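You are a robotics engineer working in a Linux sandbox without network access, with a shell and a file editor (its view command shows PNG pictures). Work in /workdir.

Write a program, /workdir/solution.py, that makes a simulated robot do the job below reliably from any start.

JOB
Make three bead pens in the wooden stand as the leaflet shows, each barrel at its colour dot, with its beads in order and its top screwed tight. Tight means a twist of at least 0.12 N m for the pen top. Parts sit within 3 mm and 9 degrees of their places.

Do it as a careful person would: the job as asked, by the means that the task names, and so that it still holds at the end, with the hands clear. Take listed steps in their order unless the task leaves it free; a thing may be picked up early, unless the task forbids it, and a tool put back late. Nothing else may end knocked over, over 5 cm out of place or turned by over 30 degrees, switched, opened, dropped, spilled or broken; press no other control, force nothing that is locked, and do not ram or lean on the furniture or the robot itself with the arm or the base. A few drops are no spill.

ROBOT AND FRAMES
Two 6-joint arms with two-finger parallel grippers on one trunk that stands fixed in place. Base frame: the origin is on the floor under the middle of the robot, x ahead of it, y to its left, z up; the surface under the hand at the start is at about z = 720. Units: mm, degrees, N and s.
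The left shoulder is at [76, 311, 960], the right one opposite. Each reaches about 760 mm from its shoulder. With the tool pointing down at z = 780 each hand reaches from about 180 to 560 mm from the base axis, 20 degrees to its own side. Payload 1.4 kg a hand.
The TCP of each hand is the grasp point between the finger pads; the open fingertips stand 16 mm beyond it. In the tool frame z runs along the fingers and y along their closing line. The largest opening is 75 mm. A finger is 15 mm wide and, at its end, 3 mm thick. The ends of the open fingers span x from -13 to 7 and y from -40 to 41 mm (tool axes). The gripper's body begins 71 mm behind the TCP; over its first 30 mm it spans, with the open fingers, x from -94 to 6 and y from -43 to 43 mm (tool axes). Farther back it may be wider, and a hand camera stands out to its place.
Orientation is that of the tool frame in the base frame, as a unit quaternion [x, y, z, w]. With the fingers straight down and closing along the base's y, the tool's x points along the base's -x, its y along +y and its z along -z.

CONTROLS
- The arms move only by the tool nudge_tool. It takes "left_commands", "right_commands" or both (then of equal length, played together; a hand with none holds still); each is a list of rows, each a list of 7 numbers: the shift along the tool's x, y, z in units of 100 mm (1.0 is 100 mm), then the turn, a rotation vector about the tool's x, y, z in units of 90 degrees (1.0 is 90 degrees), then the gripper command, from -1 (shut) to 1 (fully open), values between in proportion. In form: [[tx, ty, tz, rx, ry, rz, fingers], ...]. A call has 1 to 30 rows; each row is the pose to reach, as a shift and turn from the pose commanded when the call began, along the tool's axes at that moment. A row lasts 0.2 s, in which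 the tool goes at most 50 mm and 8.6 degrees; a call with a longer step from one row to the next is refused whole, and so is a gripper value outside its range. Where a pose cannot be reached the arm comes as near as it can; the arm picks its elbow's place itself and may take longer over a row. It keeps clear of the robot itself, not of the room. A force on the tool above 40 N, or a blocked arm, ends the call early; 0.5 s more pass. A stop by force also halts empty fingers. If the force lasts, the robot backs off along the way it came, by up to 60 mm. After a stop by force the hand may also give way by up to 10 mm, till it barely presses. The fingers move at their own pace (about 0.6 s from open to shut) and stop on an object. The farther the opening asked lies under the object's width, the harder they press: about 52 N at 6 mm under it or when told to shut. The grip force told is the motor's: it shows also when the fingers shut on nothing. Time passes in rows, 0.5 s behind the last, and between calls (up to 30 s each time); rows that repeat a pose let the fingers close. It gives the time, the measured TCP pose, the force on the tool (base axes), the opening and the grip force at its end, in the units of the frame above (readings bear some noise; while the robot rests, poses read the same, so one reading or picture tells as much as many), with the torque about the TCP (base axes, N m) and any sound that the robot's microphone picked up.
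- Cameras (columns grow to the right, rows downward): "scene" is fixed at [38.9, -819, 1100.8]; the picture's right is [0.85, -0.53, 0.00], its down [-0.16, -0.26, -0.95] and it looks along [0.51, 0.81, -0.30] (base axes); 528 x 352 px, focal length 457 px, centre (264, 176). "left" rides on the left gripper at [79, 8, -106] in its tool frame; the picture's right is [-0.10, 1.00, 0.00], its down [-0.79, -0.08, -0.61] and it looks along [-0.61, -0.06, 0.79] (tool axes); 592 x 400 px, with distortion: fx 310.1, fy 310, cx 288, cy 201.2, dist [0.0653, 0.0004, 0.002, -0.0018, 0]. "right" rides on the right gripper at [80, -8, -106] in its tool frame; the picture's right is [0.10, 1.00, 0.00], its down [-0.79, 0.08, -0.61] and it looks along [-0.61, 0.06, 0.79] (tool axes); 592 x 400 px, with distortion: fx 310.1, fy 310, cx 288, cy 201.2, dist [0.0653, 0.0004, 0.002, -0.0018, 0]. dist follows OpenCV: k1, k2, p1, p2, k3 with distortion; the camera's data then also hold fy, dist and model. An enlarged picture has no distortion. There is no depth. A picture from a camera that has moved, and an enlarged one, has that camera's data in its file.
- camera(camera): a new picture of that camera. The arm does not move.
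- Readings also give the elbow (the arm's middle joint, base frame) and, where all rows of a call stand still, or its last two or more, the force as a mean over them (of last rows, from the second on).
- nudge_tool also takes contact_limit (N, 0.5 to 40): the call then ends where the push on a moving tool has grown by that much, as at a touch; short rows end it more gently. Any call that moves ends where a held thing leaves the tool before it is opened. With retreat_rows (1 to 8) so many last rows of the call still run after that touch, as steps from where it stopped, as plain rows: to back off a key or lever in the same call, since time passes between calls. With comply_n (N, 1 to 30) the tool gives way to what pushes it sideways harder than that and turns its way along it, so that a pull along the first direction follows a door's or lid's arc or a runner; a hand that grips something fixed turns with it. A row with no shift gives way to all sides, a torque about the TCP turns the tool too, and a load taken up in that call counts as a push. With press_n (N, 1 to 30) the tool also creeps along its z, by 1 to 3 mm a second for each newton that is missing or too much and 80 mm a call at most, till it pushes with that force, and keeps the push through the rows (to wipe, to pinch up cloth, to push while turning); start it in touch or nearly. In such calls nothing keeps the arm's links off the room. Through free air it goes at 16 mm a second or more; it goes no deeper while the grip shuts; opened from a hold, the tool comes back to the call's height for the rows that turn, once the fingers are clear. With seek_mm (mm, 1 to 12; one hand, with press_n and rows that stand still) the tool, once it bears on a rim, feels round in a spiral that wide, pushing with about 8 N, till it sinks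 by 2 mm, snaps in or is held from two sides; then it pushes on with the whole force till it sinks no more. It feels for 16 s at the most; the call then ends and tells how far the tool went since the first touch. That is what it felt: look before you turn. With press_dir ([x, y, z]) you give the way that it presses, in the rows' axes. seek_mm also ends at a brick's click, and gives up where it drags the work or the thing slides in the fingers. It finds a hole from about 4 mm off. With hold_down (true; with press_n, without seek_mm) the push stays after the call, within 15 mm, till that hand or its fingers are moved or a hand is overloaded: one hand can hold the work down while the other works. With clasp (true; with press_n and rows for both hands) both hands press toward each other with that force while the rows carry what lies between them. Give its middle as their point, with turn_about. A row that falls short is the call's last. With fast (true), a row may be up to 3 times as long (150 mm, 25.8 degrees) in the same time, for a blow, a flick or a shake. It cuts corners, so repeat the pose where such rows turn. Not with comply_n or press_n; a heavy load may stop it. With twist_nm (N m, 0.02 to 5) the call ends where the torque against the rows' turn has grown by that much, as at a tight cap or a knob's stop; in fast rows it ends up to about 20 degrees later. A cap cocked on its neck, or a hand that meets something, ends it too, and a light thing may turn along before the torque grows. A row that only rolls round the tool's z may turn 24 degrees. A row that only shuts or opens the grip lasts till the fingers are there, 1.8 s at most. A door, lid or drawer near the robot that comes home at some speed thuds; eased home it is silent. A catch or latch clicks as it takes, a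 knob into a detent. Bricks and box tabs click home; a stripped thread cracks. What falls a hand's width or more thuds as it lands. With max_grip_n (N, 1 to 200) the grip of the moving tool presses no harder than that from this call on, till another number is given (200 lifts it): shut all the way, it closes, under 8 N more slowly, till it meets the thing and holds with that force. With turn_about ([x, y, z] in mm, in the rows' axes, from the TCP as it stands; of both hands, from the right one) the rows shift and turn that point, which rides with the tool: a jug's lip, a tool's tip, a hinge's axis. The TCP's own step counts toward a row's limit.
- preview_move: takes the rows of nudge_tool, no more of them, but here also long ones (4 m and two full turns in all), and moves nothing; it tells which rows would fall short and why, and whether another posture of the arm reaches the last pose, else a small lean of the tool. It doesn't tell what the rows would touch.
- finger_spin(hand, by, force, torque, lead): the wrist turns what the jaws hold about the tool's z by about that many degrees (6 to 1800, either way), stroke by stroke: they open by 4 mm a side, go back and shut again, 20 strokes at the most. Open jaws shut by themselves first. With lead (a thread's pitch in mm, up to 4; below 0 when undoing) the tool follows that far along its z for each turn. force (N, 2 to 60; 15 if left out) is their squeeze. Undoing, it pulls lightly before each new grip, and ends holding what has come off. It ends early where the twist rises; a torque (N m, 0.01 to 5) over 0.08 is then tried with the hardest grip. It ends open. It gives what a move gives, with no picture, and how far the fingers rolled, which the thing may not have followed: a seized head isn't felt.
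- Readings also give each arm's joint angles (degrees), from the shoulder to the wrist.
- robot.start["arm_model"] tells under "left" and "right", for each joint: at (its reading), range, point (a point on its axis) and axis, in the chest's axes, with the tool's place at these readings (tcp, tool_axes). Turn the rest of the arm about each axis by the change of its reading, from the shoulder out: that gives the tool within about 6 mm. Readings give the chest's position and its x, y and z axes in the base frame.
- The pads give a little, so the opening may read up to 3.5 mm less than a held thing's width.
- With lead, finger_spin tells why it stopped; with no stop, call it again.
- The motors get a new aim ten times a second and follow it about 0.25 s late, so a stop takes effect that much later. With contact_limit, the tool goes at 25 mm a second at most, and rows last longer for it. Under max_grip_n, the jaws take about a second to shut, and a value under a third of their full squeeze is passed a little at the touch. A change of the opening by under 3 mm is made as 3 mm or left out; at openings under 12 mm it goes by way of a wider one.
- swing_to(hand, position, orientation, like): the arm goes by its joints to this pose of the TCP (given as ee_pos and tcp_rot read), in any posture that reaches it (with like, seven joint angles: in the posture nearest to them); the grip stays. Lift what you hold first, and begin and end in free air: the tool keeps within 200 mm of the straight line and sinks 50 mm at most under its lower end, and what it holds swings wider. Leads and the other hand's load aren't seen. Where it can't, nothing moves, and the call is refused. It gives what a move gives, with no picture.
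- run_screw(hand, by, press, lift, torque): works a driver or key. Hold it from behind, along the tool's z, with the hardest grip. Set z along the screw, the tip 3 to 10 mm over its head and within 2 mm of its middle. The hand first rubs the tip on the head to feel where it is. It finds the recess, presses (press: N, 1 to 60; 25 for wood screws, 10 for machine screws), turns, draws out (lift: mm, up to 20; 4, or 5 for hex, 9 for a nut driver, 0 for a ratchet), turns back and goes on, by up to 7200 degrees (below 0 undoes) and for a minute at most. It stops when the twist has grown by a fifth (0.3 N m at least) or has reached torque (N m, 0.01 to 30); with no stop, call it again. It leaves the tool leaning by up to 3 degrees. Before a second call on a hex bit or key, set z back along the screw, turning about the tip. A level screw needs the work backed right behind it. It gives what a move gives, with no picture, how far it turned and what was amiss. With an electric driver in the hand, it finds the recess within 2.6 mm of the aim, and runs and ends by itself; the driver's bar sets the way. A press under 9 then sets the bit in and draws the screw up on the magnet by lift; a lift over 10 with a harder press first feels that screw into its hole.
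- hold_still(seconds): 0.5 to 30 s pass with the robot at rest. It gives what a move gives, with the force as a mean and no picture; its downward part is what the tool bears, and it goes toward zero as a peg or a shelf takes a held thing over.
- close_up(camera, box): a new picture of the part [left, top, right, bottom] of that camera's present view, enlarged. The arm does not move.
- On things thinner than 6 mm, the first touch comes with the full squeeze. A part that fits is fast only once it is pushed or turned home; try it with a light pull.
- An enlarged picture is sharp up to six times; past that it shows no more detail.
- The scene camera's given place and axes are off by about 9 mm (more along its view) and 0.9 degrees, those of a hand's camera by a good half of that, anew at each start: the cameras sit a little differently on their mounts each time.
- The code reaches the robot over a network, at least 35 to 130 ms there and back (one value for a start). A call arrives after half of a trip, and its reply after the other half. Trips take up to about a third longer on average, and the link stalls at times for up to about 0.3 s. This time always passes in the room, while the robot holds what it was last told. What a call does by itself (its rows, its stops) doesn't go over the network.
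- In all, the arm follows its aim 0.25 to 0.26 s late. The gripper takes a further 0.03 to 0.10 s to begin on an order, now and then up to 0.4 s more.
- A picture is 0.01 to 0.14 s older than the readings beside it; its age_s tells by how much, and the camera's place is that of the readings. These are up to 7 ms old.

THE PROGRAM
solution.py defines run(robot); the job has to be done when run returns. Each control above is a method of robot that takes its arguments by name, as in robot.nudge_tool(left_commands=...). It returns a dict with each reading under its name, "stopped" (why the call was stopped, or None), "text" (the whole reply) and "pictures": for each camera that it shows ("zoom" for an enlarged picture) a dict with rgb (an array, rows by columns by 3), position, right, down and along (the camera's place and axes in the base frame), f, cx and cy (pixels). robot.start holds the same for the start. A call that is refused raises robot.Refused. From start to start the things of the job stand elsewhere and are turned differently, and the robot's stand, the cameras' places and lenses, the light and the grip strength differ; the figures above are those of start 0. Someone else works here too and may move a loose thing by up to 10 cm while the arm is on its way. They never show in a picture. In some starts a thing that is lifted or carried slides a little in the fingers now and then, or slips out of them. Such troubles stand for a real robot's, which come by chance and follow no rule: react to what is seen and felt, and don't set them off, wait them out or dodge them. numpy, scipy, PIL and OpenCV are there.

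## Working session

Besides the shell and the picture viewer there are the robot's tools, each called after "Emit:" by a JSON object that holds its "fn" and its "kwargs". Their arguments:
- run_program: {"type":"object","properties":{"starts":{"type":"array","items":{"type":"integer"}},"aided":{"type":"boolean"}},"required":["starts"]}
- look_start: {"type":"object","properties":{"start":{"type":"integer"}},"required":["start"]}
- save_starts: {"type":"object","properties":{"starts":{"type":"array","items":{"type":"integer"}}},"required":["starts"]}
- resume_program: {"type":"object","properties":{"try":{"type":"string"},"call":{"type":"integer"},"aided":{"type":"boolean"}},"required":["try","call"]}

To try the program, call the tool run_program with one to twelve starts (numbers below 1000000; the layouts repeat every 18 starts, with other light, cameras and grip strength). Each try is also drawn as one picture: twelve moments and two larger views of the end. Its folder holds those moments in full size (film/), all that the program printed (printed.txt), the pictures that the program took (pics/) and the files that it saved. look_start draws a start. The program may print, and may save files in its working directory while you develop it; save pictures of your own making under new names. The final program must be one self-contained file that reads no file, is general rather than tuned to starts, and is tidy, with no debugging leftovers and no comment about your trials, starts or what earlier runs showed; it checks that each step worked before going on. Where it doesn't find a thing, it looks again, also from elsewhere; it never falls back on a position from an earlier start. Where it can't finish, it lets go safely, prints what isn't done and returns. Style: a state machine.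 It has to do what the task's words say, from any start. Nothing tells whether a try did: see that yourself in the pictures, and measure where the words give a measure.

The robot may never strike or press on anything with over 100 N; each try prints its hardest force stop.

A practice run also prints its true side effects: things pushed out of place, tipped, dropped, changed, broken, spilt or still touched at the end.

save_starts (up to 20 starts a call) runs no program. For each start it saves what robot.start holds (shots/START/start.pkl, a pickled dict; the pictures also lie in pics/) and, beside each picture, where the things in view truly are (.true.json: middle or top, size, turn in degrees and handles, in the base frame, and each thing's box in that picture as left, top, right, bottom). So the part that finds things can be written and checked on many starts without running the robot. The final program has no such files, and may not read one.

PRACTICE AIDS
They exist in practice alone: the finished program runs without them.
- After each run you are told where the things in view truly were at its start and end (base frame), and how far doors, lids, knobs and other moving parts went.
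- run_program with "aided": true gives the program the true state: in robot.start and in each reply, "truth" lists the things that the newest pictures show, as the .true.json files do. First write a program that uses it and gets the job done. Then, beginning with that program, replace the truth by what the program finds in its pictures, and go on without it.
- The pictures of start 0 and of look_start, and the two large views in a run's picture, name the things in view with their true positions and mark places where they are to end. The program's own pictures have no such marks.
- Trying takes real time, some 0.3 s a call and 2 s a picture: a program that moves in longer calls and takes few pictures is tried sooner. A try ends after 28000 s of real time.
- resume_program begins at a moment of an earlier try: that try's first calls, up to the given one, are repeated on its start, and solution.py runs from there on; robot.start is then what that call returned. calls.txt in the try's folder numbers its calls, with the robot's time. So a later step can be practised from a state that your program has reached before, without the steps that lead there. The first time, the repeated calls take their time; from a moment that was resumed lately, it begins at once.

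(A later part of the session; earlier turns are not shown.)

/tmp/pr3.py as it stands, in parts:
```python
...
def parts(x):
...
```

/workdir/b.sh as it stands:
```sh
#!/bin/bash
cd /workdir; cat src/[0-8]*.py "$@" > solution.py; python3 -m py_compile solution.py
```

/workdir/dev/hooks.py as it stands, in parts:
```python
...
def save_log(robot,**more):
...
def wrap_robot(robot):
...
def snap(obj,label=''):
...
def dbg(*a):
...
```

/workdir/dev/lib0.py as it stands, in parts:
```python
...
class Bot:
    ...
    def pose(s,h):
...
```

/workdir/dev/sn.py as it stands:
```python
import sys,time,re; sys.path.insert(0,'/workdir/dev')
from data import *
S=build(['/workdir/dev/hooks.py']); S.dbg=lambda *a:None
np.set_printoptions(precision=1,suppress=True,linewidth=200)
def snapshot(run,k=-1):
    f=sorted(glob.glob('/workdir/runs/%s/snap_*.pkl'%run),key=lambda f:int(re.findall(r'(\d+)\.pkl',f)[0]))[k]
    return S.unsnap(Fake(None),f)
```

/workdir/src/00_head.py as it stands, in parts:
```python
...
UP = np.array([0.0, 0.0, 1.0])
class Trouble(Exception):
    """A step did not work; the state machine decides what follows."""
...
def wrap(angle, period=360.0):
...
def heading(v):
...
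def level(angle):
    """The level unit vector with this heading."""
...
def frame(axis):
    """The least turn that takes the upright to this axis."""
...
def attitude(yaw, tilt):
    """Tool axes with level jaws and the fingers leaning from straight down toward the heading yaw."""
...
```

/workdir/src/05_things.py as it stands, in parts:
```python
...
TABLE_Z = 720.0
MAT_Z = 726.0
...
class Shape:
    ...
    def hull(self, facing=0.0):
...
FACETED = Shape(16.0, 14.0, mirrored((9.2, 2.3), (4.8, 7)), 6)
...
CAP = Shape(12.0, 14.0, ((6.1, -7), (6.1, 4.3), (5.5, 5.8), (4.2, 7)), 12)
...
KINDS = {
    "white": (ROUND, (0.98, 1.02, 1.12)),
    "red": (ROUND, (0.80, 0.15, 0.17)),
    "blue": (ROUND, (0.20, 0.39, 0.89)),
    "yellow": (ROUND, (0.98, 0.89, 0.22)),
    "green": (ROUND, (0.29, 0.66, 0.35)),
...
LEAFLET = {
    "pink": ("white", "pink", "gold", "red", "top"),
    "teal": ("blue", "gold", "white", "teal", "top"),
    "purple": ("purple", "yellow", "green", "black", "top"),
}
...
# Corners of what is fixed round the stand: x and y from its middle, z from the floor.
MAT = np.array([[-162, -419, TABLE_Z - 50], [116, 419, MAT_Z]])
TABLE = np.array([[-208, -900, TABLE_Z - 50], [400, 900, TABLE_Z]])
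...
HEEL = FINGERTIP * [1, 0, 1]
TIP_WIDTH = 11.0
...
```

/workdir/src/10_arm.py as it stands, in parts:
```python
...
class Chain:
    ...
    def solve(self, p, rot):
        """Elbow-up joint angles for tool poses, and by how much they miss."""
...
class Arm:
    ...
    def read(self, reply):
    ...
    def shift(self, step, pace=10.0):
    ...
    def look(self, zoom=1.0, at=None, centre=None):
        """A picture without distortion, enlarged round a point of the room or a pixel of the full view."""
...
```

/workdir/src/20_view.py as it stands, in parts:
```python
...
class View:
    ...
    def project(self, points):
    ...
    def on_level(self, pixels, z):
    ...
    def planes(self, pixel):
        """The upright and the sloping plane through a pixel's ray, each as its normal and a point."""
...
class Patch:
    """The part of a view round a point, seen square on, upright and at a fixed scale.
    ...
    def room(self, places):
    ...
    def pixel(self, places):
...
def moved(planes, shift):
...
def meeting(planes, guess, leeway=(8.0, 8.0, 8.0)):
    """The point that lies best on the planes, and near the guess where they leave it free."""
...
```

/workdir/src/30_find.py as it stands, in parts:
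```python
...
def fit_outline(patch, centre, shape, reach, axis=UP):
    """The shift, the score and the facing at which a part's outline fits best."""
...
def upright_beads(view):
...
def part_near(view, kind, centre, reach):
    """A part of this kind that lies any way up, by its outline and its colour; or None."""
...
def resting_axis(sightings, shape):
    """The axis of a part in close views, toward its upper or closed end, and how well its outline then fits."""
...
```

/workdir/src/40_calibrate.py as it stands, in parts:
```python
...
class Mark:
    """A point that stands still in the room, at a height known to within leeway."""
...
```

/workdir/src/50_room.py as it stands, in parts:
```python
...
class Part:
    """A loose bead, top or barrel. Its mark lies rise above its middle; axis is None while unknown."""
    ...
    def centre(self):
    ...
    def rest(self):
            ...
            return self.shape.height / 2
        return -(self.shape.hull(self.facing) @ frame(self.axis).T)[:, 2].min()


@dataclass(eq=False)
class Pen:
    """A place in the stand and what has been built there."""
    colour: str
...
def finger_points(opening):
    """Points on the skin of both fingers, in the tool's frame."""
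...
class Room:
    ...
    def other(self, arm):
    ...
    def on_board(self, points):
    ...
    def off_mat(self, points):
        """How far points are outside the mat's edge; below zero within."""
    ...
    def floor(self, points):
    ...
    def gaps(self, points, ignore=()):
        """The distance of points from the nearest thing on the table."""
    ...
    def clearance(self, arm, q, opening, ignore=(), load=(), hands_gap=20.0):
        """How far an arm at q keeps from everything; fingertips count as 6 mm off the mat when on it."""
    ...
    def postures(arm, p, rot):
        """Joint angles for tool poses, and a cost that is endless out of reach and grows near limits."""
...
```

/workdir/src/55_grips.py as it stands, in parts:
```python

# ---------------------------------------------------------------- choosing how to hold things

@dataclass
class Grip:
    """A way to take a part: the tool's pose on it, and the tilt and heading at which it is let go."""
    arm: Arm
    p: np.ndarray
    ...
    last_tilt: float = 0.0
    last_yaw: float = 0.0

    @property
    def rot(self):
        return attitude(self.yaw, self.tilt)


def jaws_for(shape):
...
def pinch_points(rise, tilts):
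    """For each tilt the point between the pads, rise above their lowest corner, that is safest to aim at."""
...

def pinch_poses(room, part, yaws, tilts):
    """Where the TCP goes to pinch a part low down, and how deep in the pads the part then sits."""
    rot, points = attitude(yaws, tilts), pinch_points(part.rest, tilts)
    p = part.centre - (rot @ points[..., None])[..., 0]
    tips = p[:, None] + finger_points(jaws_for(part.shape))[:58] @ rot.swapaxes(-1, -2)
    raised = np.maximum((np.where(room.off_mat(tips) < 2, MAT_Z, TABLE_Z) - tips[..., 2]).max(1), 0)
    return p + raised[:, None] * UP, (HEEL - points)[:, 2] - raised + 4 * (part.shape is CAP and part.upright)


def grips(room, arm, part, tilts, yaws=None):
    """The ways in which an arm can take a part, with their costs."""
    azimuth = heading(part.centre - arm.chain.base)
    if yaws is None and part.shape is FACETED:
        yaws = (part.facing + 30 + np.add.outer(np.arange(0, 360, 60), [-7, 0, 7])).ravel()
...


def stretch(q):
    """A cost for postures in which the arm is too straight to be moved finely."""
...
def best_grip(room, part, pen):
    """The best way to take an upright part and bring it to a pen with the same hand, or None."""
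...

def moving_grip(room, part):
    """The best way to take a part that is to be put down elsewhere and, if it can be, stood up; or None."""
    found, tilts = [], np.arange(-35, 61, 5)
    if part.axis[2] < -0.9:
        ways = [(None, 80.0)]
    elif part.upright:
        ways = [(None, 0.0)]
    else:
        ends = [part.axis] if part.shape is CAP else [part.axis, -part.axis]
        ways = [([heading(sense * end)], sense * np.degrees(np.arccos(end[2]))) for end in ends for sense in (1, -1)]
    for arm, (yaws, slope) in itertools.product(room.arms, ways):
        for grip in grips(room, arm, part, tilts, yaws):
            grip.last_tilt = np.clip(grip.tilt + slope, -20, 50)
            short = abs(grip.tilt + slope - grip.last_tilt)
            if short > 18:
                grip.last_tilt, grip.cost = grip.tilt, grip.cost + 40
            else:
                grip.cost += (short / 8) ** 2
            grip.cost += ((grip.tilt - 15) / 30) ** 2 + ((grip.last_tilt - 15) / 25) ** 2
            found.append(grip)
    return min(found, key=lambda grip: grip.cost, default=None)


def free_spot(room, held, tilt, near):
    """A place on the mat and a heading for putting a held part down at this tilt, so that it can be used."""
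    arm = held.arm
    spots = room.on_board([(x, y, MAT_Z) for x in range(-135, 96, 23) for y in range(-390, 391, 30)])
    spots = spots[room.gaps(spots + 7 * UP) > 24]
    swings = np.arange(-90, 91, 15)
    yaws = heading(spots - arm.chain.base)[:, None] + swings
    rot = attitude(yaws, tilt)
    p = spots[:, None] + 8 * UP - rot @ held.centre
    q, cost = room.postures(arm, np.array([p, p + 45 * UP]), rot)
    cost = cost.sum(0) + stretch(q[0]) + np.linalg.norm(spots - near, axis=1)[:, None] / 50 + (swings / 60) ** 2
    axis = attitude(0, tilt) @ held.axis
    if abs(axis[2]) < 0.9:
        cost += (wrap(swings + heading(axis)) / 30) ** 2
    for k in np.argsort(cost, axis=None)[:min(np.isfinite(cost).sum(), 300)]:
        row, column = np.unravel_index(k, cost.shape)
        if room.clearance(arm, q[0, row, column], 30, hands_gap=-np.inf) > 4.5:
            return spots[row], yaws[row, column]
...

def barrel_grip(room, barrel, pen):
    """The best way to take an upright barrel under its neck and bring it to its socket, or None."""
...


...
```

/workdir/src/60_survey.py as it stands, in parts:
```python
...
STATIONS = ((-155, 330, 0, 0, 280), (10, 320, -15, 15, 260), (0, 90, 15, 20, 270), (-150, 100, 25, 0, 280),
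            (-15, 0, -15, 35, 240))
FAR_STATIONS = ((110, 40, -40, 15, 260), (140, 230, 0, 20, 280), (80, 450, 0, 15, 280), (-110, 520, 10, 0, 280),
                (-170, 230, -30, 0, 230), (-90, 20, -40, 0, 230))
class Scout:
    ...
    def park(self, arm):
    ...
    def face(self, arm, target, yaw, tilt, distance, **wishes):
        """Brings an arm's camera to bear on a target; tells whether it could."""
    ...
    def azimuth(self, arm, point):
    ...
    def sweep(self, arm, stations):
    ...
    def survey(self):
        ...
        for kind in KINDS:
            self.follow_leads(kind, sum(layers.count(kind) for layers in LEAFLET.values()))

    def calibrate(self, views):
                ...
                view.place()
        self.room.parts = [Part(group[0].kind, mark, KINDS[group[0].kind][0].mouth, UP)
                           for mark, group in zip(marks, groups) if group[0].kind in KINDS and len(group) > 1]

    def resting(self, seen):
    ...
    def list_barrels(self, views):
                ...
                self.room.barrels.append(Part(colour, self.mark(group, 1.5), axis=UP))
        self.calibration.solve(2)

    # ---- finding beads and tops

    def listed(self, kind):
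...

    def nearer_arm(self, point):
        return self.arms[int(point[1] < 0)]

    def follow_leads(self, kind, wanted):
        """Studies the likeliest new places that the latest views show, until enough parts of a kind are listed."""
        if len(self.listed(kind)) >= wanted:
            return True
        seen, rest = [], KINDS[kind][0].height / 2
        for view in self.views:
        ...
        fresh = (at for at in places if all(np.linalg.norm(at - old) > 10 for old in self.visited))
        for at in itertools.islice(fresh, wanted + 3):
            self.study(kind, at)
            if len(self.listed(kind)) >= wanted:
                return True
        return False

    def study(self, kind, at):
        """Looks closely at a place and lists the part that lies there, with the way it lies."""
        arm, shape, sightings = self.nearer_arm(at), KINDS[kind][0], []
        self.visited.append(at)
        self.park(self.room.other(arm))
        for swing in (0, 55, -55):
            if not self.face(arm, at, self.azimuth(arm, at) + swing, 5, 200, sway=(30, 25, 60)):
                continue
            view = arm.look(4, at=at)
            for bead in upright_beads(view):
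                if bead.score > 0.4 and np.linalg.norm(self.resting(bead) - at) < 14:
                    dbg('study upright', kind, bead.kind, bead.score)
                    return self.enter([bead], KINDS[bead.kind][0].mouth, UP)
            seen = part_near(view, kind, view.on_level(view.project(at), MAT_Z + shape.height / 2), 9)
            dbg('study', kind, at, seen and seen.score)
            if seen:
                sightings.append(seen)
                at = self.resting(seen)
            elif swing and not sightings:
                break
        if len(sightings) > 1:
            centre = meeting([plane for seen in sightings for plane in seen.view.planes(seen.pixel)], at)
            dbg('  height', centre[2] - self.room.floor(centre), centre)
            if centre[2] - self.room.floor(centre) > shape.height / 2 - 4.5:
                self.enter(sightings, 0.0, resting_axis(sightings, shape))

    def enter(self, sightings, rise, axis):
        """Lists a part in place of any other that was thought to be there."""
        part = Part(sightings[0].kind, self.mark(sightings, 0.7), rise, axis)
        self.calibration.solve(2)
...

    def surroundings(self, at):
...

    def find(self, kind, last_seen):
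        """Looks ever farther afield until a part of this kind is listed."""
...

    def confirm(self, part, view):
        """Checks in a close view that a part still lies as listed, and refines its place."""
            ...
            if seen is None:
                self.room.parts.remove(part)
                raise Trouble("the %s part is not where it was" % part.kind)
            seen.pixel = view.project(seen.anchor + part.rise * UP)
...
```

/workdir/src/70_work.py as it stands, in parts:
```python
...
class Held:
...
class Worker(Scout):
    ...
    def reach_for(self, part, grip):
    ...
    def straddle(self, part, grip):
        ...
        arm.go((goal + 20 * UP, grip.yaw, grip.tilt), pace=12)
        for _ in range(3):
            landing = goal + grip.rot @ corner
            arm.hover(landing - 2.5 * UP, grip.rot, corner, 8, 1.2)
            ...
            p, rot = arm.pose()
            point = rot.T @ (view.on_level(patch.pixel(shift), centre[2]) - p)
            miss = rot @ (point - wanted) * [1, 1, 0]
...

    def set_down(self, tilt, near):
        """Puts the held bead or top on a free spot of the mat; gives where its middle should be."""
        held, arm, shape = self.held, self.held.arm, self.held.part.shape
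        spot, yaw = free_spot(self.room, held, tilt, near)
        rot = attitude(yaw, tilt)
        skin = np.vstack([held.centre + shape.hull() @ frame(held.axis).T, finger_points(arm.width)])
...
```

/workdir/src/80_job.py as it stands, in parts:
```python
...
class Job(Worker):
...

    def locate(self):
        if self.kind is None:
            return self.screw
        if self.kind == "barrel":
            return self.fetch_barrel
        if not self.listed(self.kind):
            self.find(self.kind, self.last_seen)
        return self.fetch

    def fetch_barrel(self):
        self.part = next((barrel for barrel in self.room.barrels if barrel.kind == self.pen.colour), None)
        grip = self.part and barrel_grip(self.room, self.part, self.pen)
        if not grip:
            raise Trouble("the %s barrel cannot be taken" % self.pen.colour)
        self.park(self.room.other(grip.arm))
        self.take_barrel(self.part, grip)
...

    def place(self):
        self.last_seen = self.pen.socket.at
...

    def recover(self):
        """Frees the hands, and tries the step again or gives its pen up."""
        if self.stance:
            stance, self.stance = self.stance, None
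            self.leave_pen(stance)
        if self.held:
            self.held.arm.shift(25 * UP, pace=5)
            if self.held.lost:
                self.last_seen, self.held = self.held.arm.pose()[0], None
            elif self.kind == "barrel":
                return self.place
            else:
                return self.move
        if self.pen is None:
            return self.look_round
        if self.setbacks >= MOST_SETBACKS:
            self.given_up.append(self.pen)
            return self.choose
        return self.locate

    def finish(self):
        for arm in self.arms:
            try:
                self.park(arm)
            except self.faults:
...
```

```bash
cd /workdir && python3 - <<'E'
def sub(p,pairs):
    s=open(p).read()
    for a,b in pairs:
        assert s.count(a)==1,(p,a,s.count(a))
        s=s.replace(a,b)
    open(p,'w').write(s)
def between(p,start,end,new):
    s=open(p).read(); a=s.index(start); b=s.index(end,a) if end else len(s)
    open(p,'w').write(s[:a]+new+s[b:])
open('dev/ed.py','w').write('''def sub(p,pairs):
    p='/workdir/src/'+p; s=open(p).read()
    for a,b in pairs:
        assert s.count(a)==1,(p,a,s.count(a))
        s=s.replace(a,b)
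    open(p,'w').write(s)
def between(p,start,end,new):
    p='/workdir/src/'+p; s=open(p).read(); a=s.index(start); b=s.index(end,a) if end else len(s)
    open(p,'w').write(s[:a]+new+s[b:])
''')
sub('src/05_things.py',[("MAT = np.array([[-162, -419,","MAT = np.array([[-160, -419,")])
sub('src/55_grips.py',[('''    last_yaw: float = 0.0

    @property
    def rot''','''    last_yaw: float = 0.0
    direct: bool = True

    @property
    def rot''')])
between('src/55_grips.py','def pinch_poses','def grips(','''def pinch_poses(room, part, yaws, tilts):
    """Where the TCP goes to pinch a part low down, and how deep in the pads the part then sits."""
    rot, shifts = attitude(yaws, tilts), np.array([0, -3, -6, 3, 6])[:, None]
    p = part.centre - (rot @ pinch_points(part.rest, tilts)[..., None])[..., 0] + shifts[..., None] * level(yaws)
    tips = p[..., None, :] + finger_points(jaws_for(part.shape))[:58] @ rot.swapaxes(-1, -2)
    p[..., 2] += np.maximum((np.where(room.off_mat(tips) < 2, MAT_Z, TABLE_Z) - tips[..., 2]).max(-1), 0)
    inset, _, depth = np.moveaxis(HEEL - np.einsum("kni,nij->knj", part.centre - p, rot), -1, 0)
    depth = np.minimum.reduce([depth, inset, (TIP_WIDTH - inset + depth) / np.sqrt(2)])
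    best = (np.minimum(depth, 4) - 0.2 * np.abs(shifts)).argmax(0), np.arange(len(yaws))
    return p[best], depth[best] + 4 * (part.shape is CAP and part.upright)


''')
between('src/55_grips.py','def moving_grip','def barrel_grip','''def moving_grip(room, part):
    """The best way to take a part that is to be put down elsewhere and, if it can be, stood up; or None."""
    found, tilts = [], np.arange(-35, 51, 5)
    if part.axis[2] < -0.9:
        ways = [(None, 70.0)]
    elif part.upright:
        ways = [(None, 0.0)]
    else:
        ends = [part.axis] if part.shape is CAP else [part.axis, -part.axis]
        ways = [([heading(sense * end)], sense * np.degrees(np.arccos(end[2]))) for end in ends for sense in (1, -1)]
    for arm, (yaws, slope) in itertools.product(room.arms, ways):
        for grip in grips(room, arm, part, tilts, yaws):
            grip.last_tilt, grip.direct = np.clip(grip.tilt + slope, -25, 50), False
            short = abs(grip.tilt + slope - grip.last_tilt) / (24 if part.shape is CAP else 16)
            if short > 1:
                grip.last_tilt, grip.cost = grip.tilt, grip.cost + 40
            else:
                grip.cost += 5 * short ** 2
            grip.cost += DETOUR + ((grip.tilt - 15) / 30) ** 2 + ((grip.last_tilt - 15) / 25) ** 2
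            found.append(grip)
    return min(found, key=lambda grip: grip.cost, default=None)


def plan_grip(room, part, pen):
    """How to take a bead or top: straight to a pen if that goes well, or else to move it first; or None."""
    grip = part.upright and best_grip(room, part, pen)
    return grip if grip and grip.cost < DETOUR else moving_grip(room, part)


def free_spot(room, held, pen):
    """A place on the mat and a heading for putting a held part down, from where it can best go on to a pen."""
    arm, found = held.arm, []
    spots = room.on_board([(x, y, MAT_Z) for x in range(-135, 96, 23) for y in range(-180, 391, 30)])
    spots = spots[room.gaps(spots + 7 * UP) > 24]
    swings = np.arange(-90, 91, 15)
    yaws = heading(spots - arm.chain.base)[:, None] + swings
    rot = attitude(yaws, held.last_tilt)
    p = spots[:, None] + 8 * UP - rot @ held.centre
    q, cost = room.postures(arm, np.array([p, p + 45 * UP]), rot)
    cost = cost.sum(0) + stretch(q[0]) + np.linalg.norm(spots - pen.socket.at, axis=1)[:, None] / 100 + (swings / 60) ** 2
    while np.isfinite(cost).any() and len(found) < 20:
        row, column = at = np.unravel_index(cost.argmin(), cost.shape)
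        if room.clearance(arm, q[0][at], 30, hands_gap=-np.inf) > 4.5:
            axis = rot[at] @ held.axis
            stands = axis[2] > 0.85 or (axis[2] < -0.85 and held.part.shape is not CAP)
            grip = plan_grip(room, Part(held.part.kind, Mark(spots[row] + 7 * UP, 1), 0, UP if stands else axis), pen)
            found.append((cost[at] + (grip.cost if grip else 200), spots[row], yaws[at]))
            if grip and grip.cost < 4:
                break
            cost[np.outer(np.linalg.norm(spots - spots[row], axis=1) < 70, np.abs(swings - swings[column]) < 35)] = np.inf
        cost[at] = np.inf
    if not found:
        raise Trouble("no place to put the %s part down" % held.part.kind)
    dbg('  spots', len(found), min(f[0] for f in found))
    return min(found, key=lambda choice: choice[0])[1:]


''')
sub('src/55_grips.py',[('''# ---------------------------------------------------------------- choosing how to hold things
''','''# ---------------------------------------------------------------- choosing how to hold things

# The cost of putting a part down once more on its way.
DETOUR = 25.0

''')])
between('src/60_survey.py','    def study(','    def enter(','''    def study(self, kind, at):
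        """Looks closely at a place and lists the part that lies there, with the way it lies."""
        arm, shape, sightings, looks = self.nearer_arm(at), KINDS[kind][0], [], 0
        self.visited.append(at)
        self.park(self.room.other(arm))
        for swing in (0, 55, -55, 100, -100):
            if looks - len(sightings) == 2 or len(sightings) == 3:
                break
            if not self.face(arm, at, self.azimuth(arm, at) + swing, 5, 200, sway=(30, 25, 60)):
                continue
            view, looks = arm.look(4, at=at), looks + 1
            for bead in upright_beads(view):
                if bead.score > 0.5 and np.linalg.norm(self.resting(bead) - at) < 14:
                    dbg('study upright', kind, bead.kind, bead.score)
                    return self.enter([bead], KINDS[bead.kind][0].mouth, UP)
            seen = part_near(view, kind, view.on_level(view.project(at), MAT_Z + shape.height / 2), 9)
            dbg('study', kind, at, seen and seen.score)
            if seen:
                sightings.append(seen)
                at = self.resting(seen)
        if sightings:
            axis, score = resting_axis(sightings, shape)
            if score > (0.5 if shape is CAP and len(sightings) > 1 else 0.58):
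                self.enter(sightings, 0.0, axis)

''')
sub('src/60_survey.py',[("self.mark(sightings, 0.7), rise, axis)","self.mark(sightings, 0.7), rise, axis, heading(axis))"),
('''        self.room.parts = [Part(group[0].kind, mark, KINDS[group[0].kind][0].mouth, UP)
                           for mark, group in zip(marks, groups) if group[0].kind in KINDS and len(group) > 1]
''','''        self.room.parts = []
        for mark, group in zip(marks, groups):
            kind = group[0].kind
            if len(group) > 1 and self.missing(kind) > 0:
                self.room.parts.append(Part(kind, mark, KINDS[kind][0].mouth, UP))
'''),
('''            self.follow_leads(kind, sum(layers.count(kind) for layers in LEAFLET.values()))''','''            self.follow_leads(kind)'''),
('''    def nearer_arm(''','''    def missing(self, kind):
        """How many parts of a kind the pens still need beyond those that are listed."""
        return sum(LEAFLET[pen.colour][pen.layers:].count(kind) for pen in self.room.pens) - len(self.listed(kind))

    def nearer_arm('''),
('''    def follow_leads(self, kind, wanted):
        """Studies the likeliest new places that the latest views show, until enough parts of a kind are listed."""
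        if len(self.listed(kind)) >= wanted:
            return True
''','''    def follow_leads(self, kind):
        """Studies the likeliest new places that the latest views show, until no part of a kind is missing."""
        if self.missing(kind) <= 0:
            return
'''),
('''        for at in itertools.islice(fresh, wanted + 3):
            self.study(kind, at)
            if len(self.listed(kind)) >= wanted:
                return True
        return False
''','''        for at in itertools.islice(fresh, self.missing(kind) + 3):
            if self.missing(kind) > 0:
                self.study(kind, at)
''')])
between('src/60_survey.py','    def find(self','    def confirm(','''    def search(self, kind, views):
        self.views, self.visited = views, [part.centre for part in self.room.parts]
        self.follow_leads(kind)

    def look_near(self, kind, last_seen):
        """Looks for a missing part at and round the place where it was last seen."""
        at = last_seen * [1, 1, 0] + (self.room.floor(last_seen) + 7) * UP
        if self.room.gaps(at) > 0:
            self.study(kind, at)
        if self.missing(kind) > 0:
            self.search(kind, self.surroundings(at))

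    def look_everywhere(self, kind):
        """Looks ever farther afield until a part of this kind is listed."""
        for stations, arm in itertools.product((STATIONS, FAR_STATIONS), self.arms):
            self.search(kind, self.sweep(arm, stations))
            if self.listed(kind):
                return
        raise Trouble("no %s part is to be found" % kind)

''')
sub('src/60_survey.py',[('''                self.room.parts.remove(part)
                raise Trouble("the %s part is not where it was"''','''                raise Trouble("the %s part is not where it was"''')])
sub('src/70_work.py',[('''        for _ in range(3):
            landing''','''        for _ in range(4):
            landing'''),
("point = rot.T @ (view.on_level(patch.pixel(shift), centre[2]) - p)","point = rot.T @ (meeting(view.planes(patch.pixel(shift)), centre, (5, 5, 0.6)) - p)"),
('''    def set_down(self, tilt, near):''','''    def set_down(self, pen):'''),
('''        spot, yaw = free_spot(self.room, held, tilt, near)
''','''        (spot, yaw), tilt = free_spot(self.room, held, pen), held.last_tilt
''')])
E
sed -n '/def fetch(self)/,/def place/p' src/80_job.py | head -5
```

```text
    def fetch(self):
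        """Takes the handiest part of the kind that is due; one that lies badly is first moved."""
        def plan(part):
            grip = part.upright and best_grip(self.room, part, self.pen)
            if grip and grip.cost < 25:
```

```bash
cd /workdir/dev && python3 - <<'E'
from ed import *
between('80_job.py','    def locate(self)','    def fetch_barrel','''    def locate(self):
        if self.kind is None:
            return self.screw
        if self.kind == "barrel":
            return self.fetch_barrel
        if not self.listed(self.kind):
            self.look_everywhere(self.kind)
        return self.fetch

    def look_again(self):
        """Finds out what has become of a bead or top that is no longer where it was listed."""
        self.look_near(self.kind, self.last_seen)
        return self.locate

''')
between('80_job.py','    def fetch(self)','    def place(self)','''    def fetch(self):
        """Takes the handiest part of the kind that is due; one that lies badly is first moved."""
        plans = [(plan_grip(self.room, part, self.pen), part) for part in self.listed(self.kind)]
        grip, self.part = min(plans, key=lambda plan: plan[0].cost if plan[0] else np.inf)
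        self.last_seen = self.part.centre
        for again in (False, True):
            if grip is None:
                raise Trouble("the %s part is out of reach" % self.kind)
            dbg('grip', self.kind, grip.direct, grip.arm.side, self.part.centre, grip.yaw, grip.tilt, grip.last_tilt, grip.cost)
            self.park(self.room.other(grip.arm))
            self.confirm(self.part, self.reach_for(self.part, grip))
            if again or self.part.suits(grip.yaw):
                break
            grip = plan_grip(self.room, self.part, self.pen)
        self.take(self.part, grip)
        return self.place if grip.direct else self.move

    def move(self):
        self.last_seen = self.set_down(self.pen)
        self.setbacks += 1
        return self.look_again if self.setbacks < MOST_SETBACKS else self.recover

''')
between('80_job.py','    def recover(self)','    def finish(self)','''    def recover(self):
        """Frees the hands, and tries the step again or gives its pen up."""
        if self.stance:
            stance, self.stance = self.stance, None
            self.leave_pen(stance)
        if self.held:
            self.held.arm.shift(25 * UP, pace=5)
            if self.held.lost:
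                self.last_seen, self.held = self.held.arm.pose()[0], None
            elif self.kind == "barrel":
                return self.place
            else:
                return self.move
        if self.pen is None:
            return self.look_round
        if self.setbacks >= MOST_SETBACKS:
            self.given_up.append(self.pen)
            return self.choose
        if self.kind not in KINDS:
            return self.locate
        self.room.parts = [part for part in self.room.parts if part is not self.part]
        return self.look_again

''')
sub('50_room.py',[('''        return -(self.shape.hull(self.facing) @ frame(self.axis).T)[:, 2].min()
''','''        return -(self.shape.hull(self.facing) @ frame(self.axis).T)[:, 2].min()

    def suits(self, yaw):
        """Whether a hand with this heading would close squarely on it."""
        return self.shape is not FACETED or not self.upright or abs(wrap(yaw - self.facing - 30, 60)) < 13
''')])
sub('60_survey.py',[('''        self.calibration.solve(2)
        view.place()
''','''        self.calibration.solve(2)
        view.place()
        part.facing = fit_outline(Patch(view, part.centre), part.centre, part.shape, 2.0, part.axis)[2]
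''')])
E
cd /workdir; cat > dev/r2.py <<'E'

class Abort(Exception): pass
_t0=time.time(); TROUBLES=[0]; ONLY=['teal']
def HOOK(job,state):
    n=state.__name__
    if n=='choose': snap(job); save_log(job.arms[0].robot)
    if n=='recover': TROUBLES[0]+=1
    if TROUBLES[0]>7: raise Abort('too many troubles')
    if n=='choose' and ONLY and all(p.layers==5 or p in job.given_up for p in job.room.pens):
        job.given_up+=[p for p in job.room.pens if p.colour not in ONLY]
def run(robot):
    robot=wrap_robot(robot)
    try: Job(robot).run()
    except Abort as e: print('ABORT',e)
    finally: save_log(robot)
E
cat > dev/s3.py <<'E'
from sn import *
for run in ('034_start20','034_start27','034_start34','034_start21'):
    j=snapshot(run); room=j.room
    for p in room.pens: p.seated=True; p.layers=4
    room.barrels=[]
    for part in list(room.parts):
        t=time.time(); pen=[p for p in room.pens if part.kind in S.LEAFLET[p.colour]][0]
        g=S.plan_grip(room,part,pen)
        if g and g.direct and g.cost<6: continue
        print(run,part.kind,part.centre,part.axis,g and (g.direct,g.arm.side,g.yaw,g.tilt,g.last_tilt,round(g.cost,1)),'%.1fs'%(time.time()-t))
        for k in range(3):
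          if g and not g.direct:
            t=time.time()
            if part in room.parts: room.parts.remove(part)
            held=S.Held(g.arm,part,g.rot.T@(part.centre-g.p),g.rot.T@part.axis,10,g.last_tilt,0)
            spot,yaw=S.free_spot(room,held,pen); ax=S.attitude(yaw,g.last_tilt)@held.axis
            part=S.Part(part.kind,S.Mark(spot+7*S.UP,1),0,S.UP if ax[2]>.85 else ax); g=S.plan_grip(room,part,pen)
            print('    ->',spot,yaw,ax,g and (g.direct,g.arm.side,g.yaw,g.tilt,g.last_tilt,round(g.cost,1)),'%.1fs'%(time.time()-t))
E
cd dev; python3 s3.py
```

```text
034_start20 pink [ 241.6 -278.7  727.1] [1.  0.  0.2] (False, 'right', np.float64(0.0), np.int64(-25), np.float64(50.0), np.float64(29.3)) 0.3s
    -> [338.7  48.5 726. ] 51.33418409079247 [0.  0.1 1. ] (True, 'left', np.float64(323.0), np.int64(30), np.int64(30), np.float64(0.3)) 2.5s
034_start20 top [239.   80.5 727.6] [-1.  -0.2  0. ] (False, 'left', np.float64(10.000000000000005), np.int64(-15), np.int64(-15), np.float64(68.9)) 0.2s
    -> [382.9 109.9 726. ] -0.49884666820057433 [-1.  0.  0.] (False, 'left', np.float64(-0.4988466682005737), np.int64(50), np.float64(-25.0), np.float64(31.9)) 4.6s
    -> [268.8  76.4 726. ] -61.95300457785081 [-0.1  0.2  1. ] (True, 'left', np.float64(-56.95300457785081), np.int64(15), np.int64(15), np.float64(0.1)) 3.7s
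034_start27 top [335.6 147.7 728.5] [-1.  0.  0.] (False, 'right', np.float64(-7.016709298534876e-15), np.int64(45), np.float64(-25.0), np.float64(33.5)) 0.2s
    -> [369.6 -19.1 726. ] 117.23128712621266 [ 0.2 -0.3  0.9] (True, 'left', np.float64(-45.8378313707153), np.int64(20), np.int64(20), np.float64(0.1)) 4.4s
034_start34 top [330.  -73.9 726.9] [-1.  -0.2  0. ] (False, 'left', np.float64(-170.0), np.int64(-30), np.float64(50.0), np.float64(35.9)) 0.2s
    -> [434.4 -45.3 726. ] -42.67341569579878 [ 0.1 -0.1  1. ] (True, 'right', np.float64(24.25910940730187), np.int64(30), np.int64(30), np.float64(0.3)) 4.1s
034_start21 green [ 187.7 -410.7  727.1] [0. 0. 1.] (False, 'right', np.float64(-30.901918704601556), np.int64(-20), np.float64(-20.0), np.float64(29.0)) 0.9s
    -> [ 362.5 -199.9  726. ] 3.3272123818517336 [0. 0. 1.] (True, 'right', np.float64(18.327212381851734), np.int64(20), np.int64(20), np.float64(0.0)) 2.6s
034_start21 top [ 374.7 -274.7  733. ] [-1.  0.  0.] (False, 'right', np.float64(-7.016709298534876e-15), np.int64(15), np.int64(15), np.float64(65.4)) 0.1s
    -> [294.   70.2 726. ] 57.719961377125486 [-0.5 -0.8  0. ] (False, 'right', np.float64(57.719961377125486), np.int64(50), np.float64(-25.0), np.float64(30.9)) 4.7s
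    -> [247.8 -49.7 726. ] 83.148884672051 [-0.  -0.3  1. ] (True, 'right', np.float64(63.148884672051004), np.int64(20), np.int64(20), np.float64(0.1)) 3.8s
```

```bash
cd /workdir && ./b.sh dev/hooks.py dev/r2.py && python3 -m pyflakes solution.py 2>&1 | head; python3 -c "import solution"
```

```text
python3.13: No module named pyflakes
```

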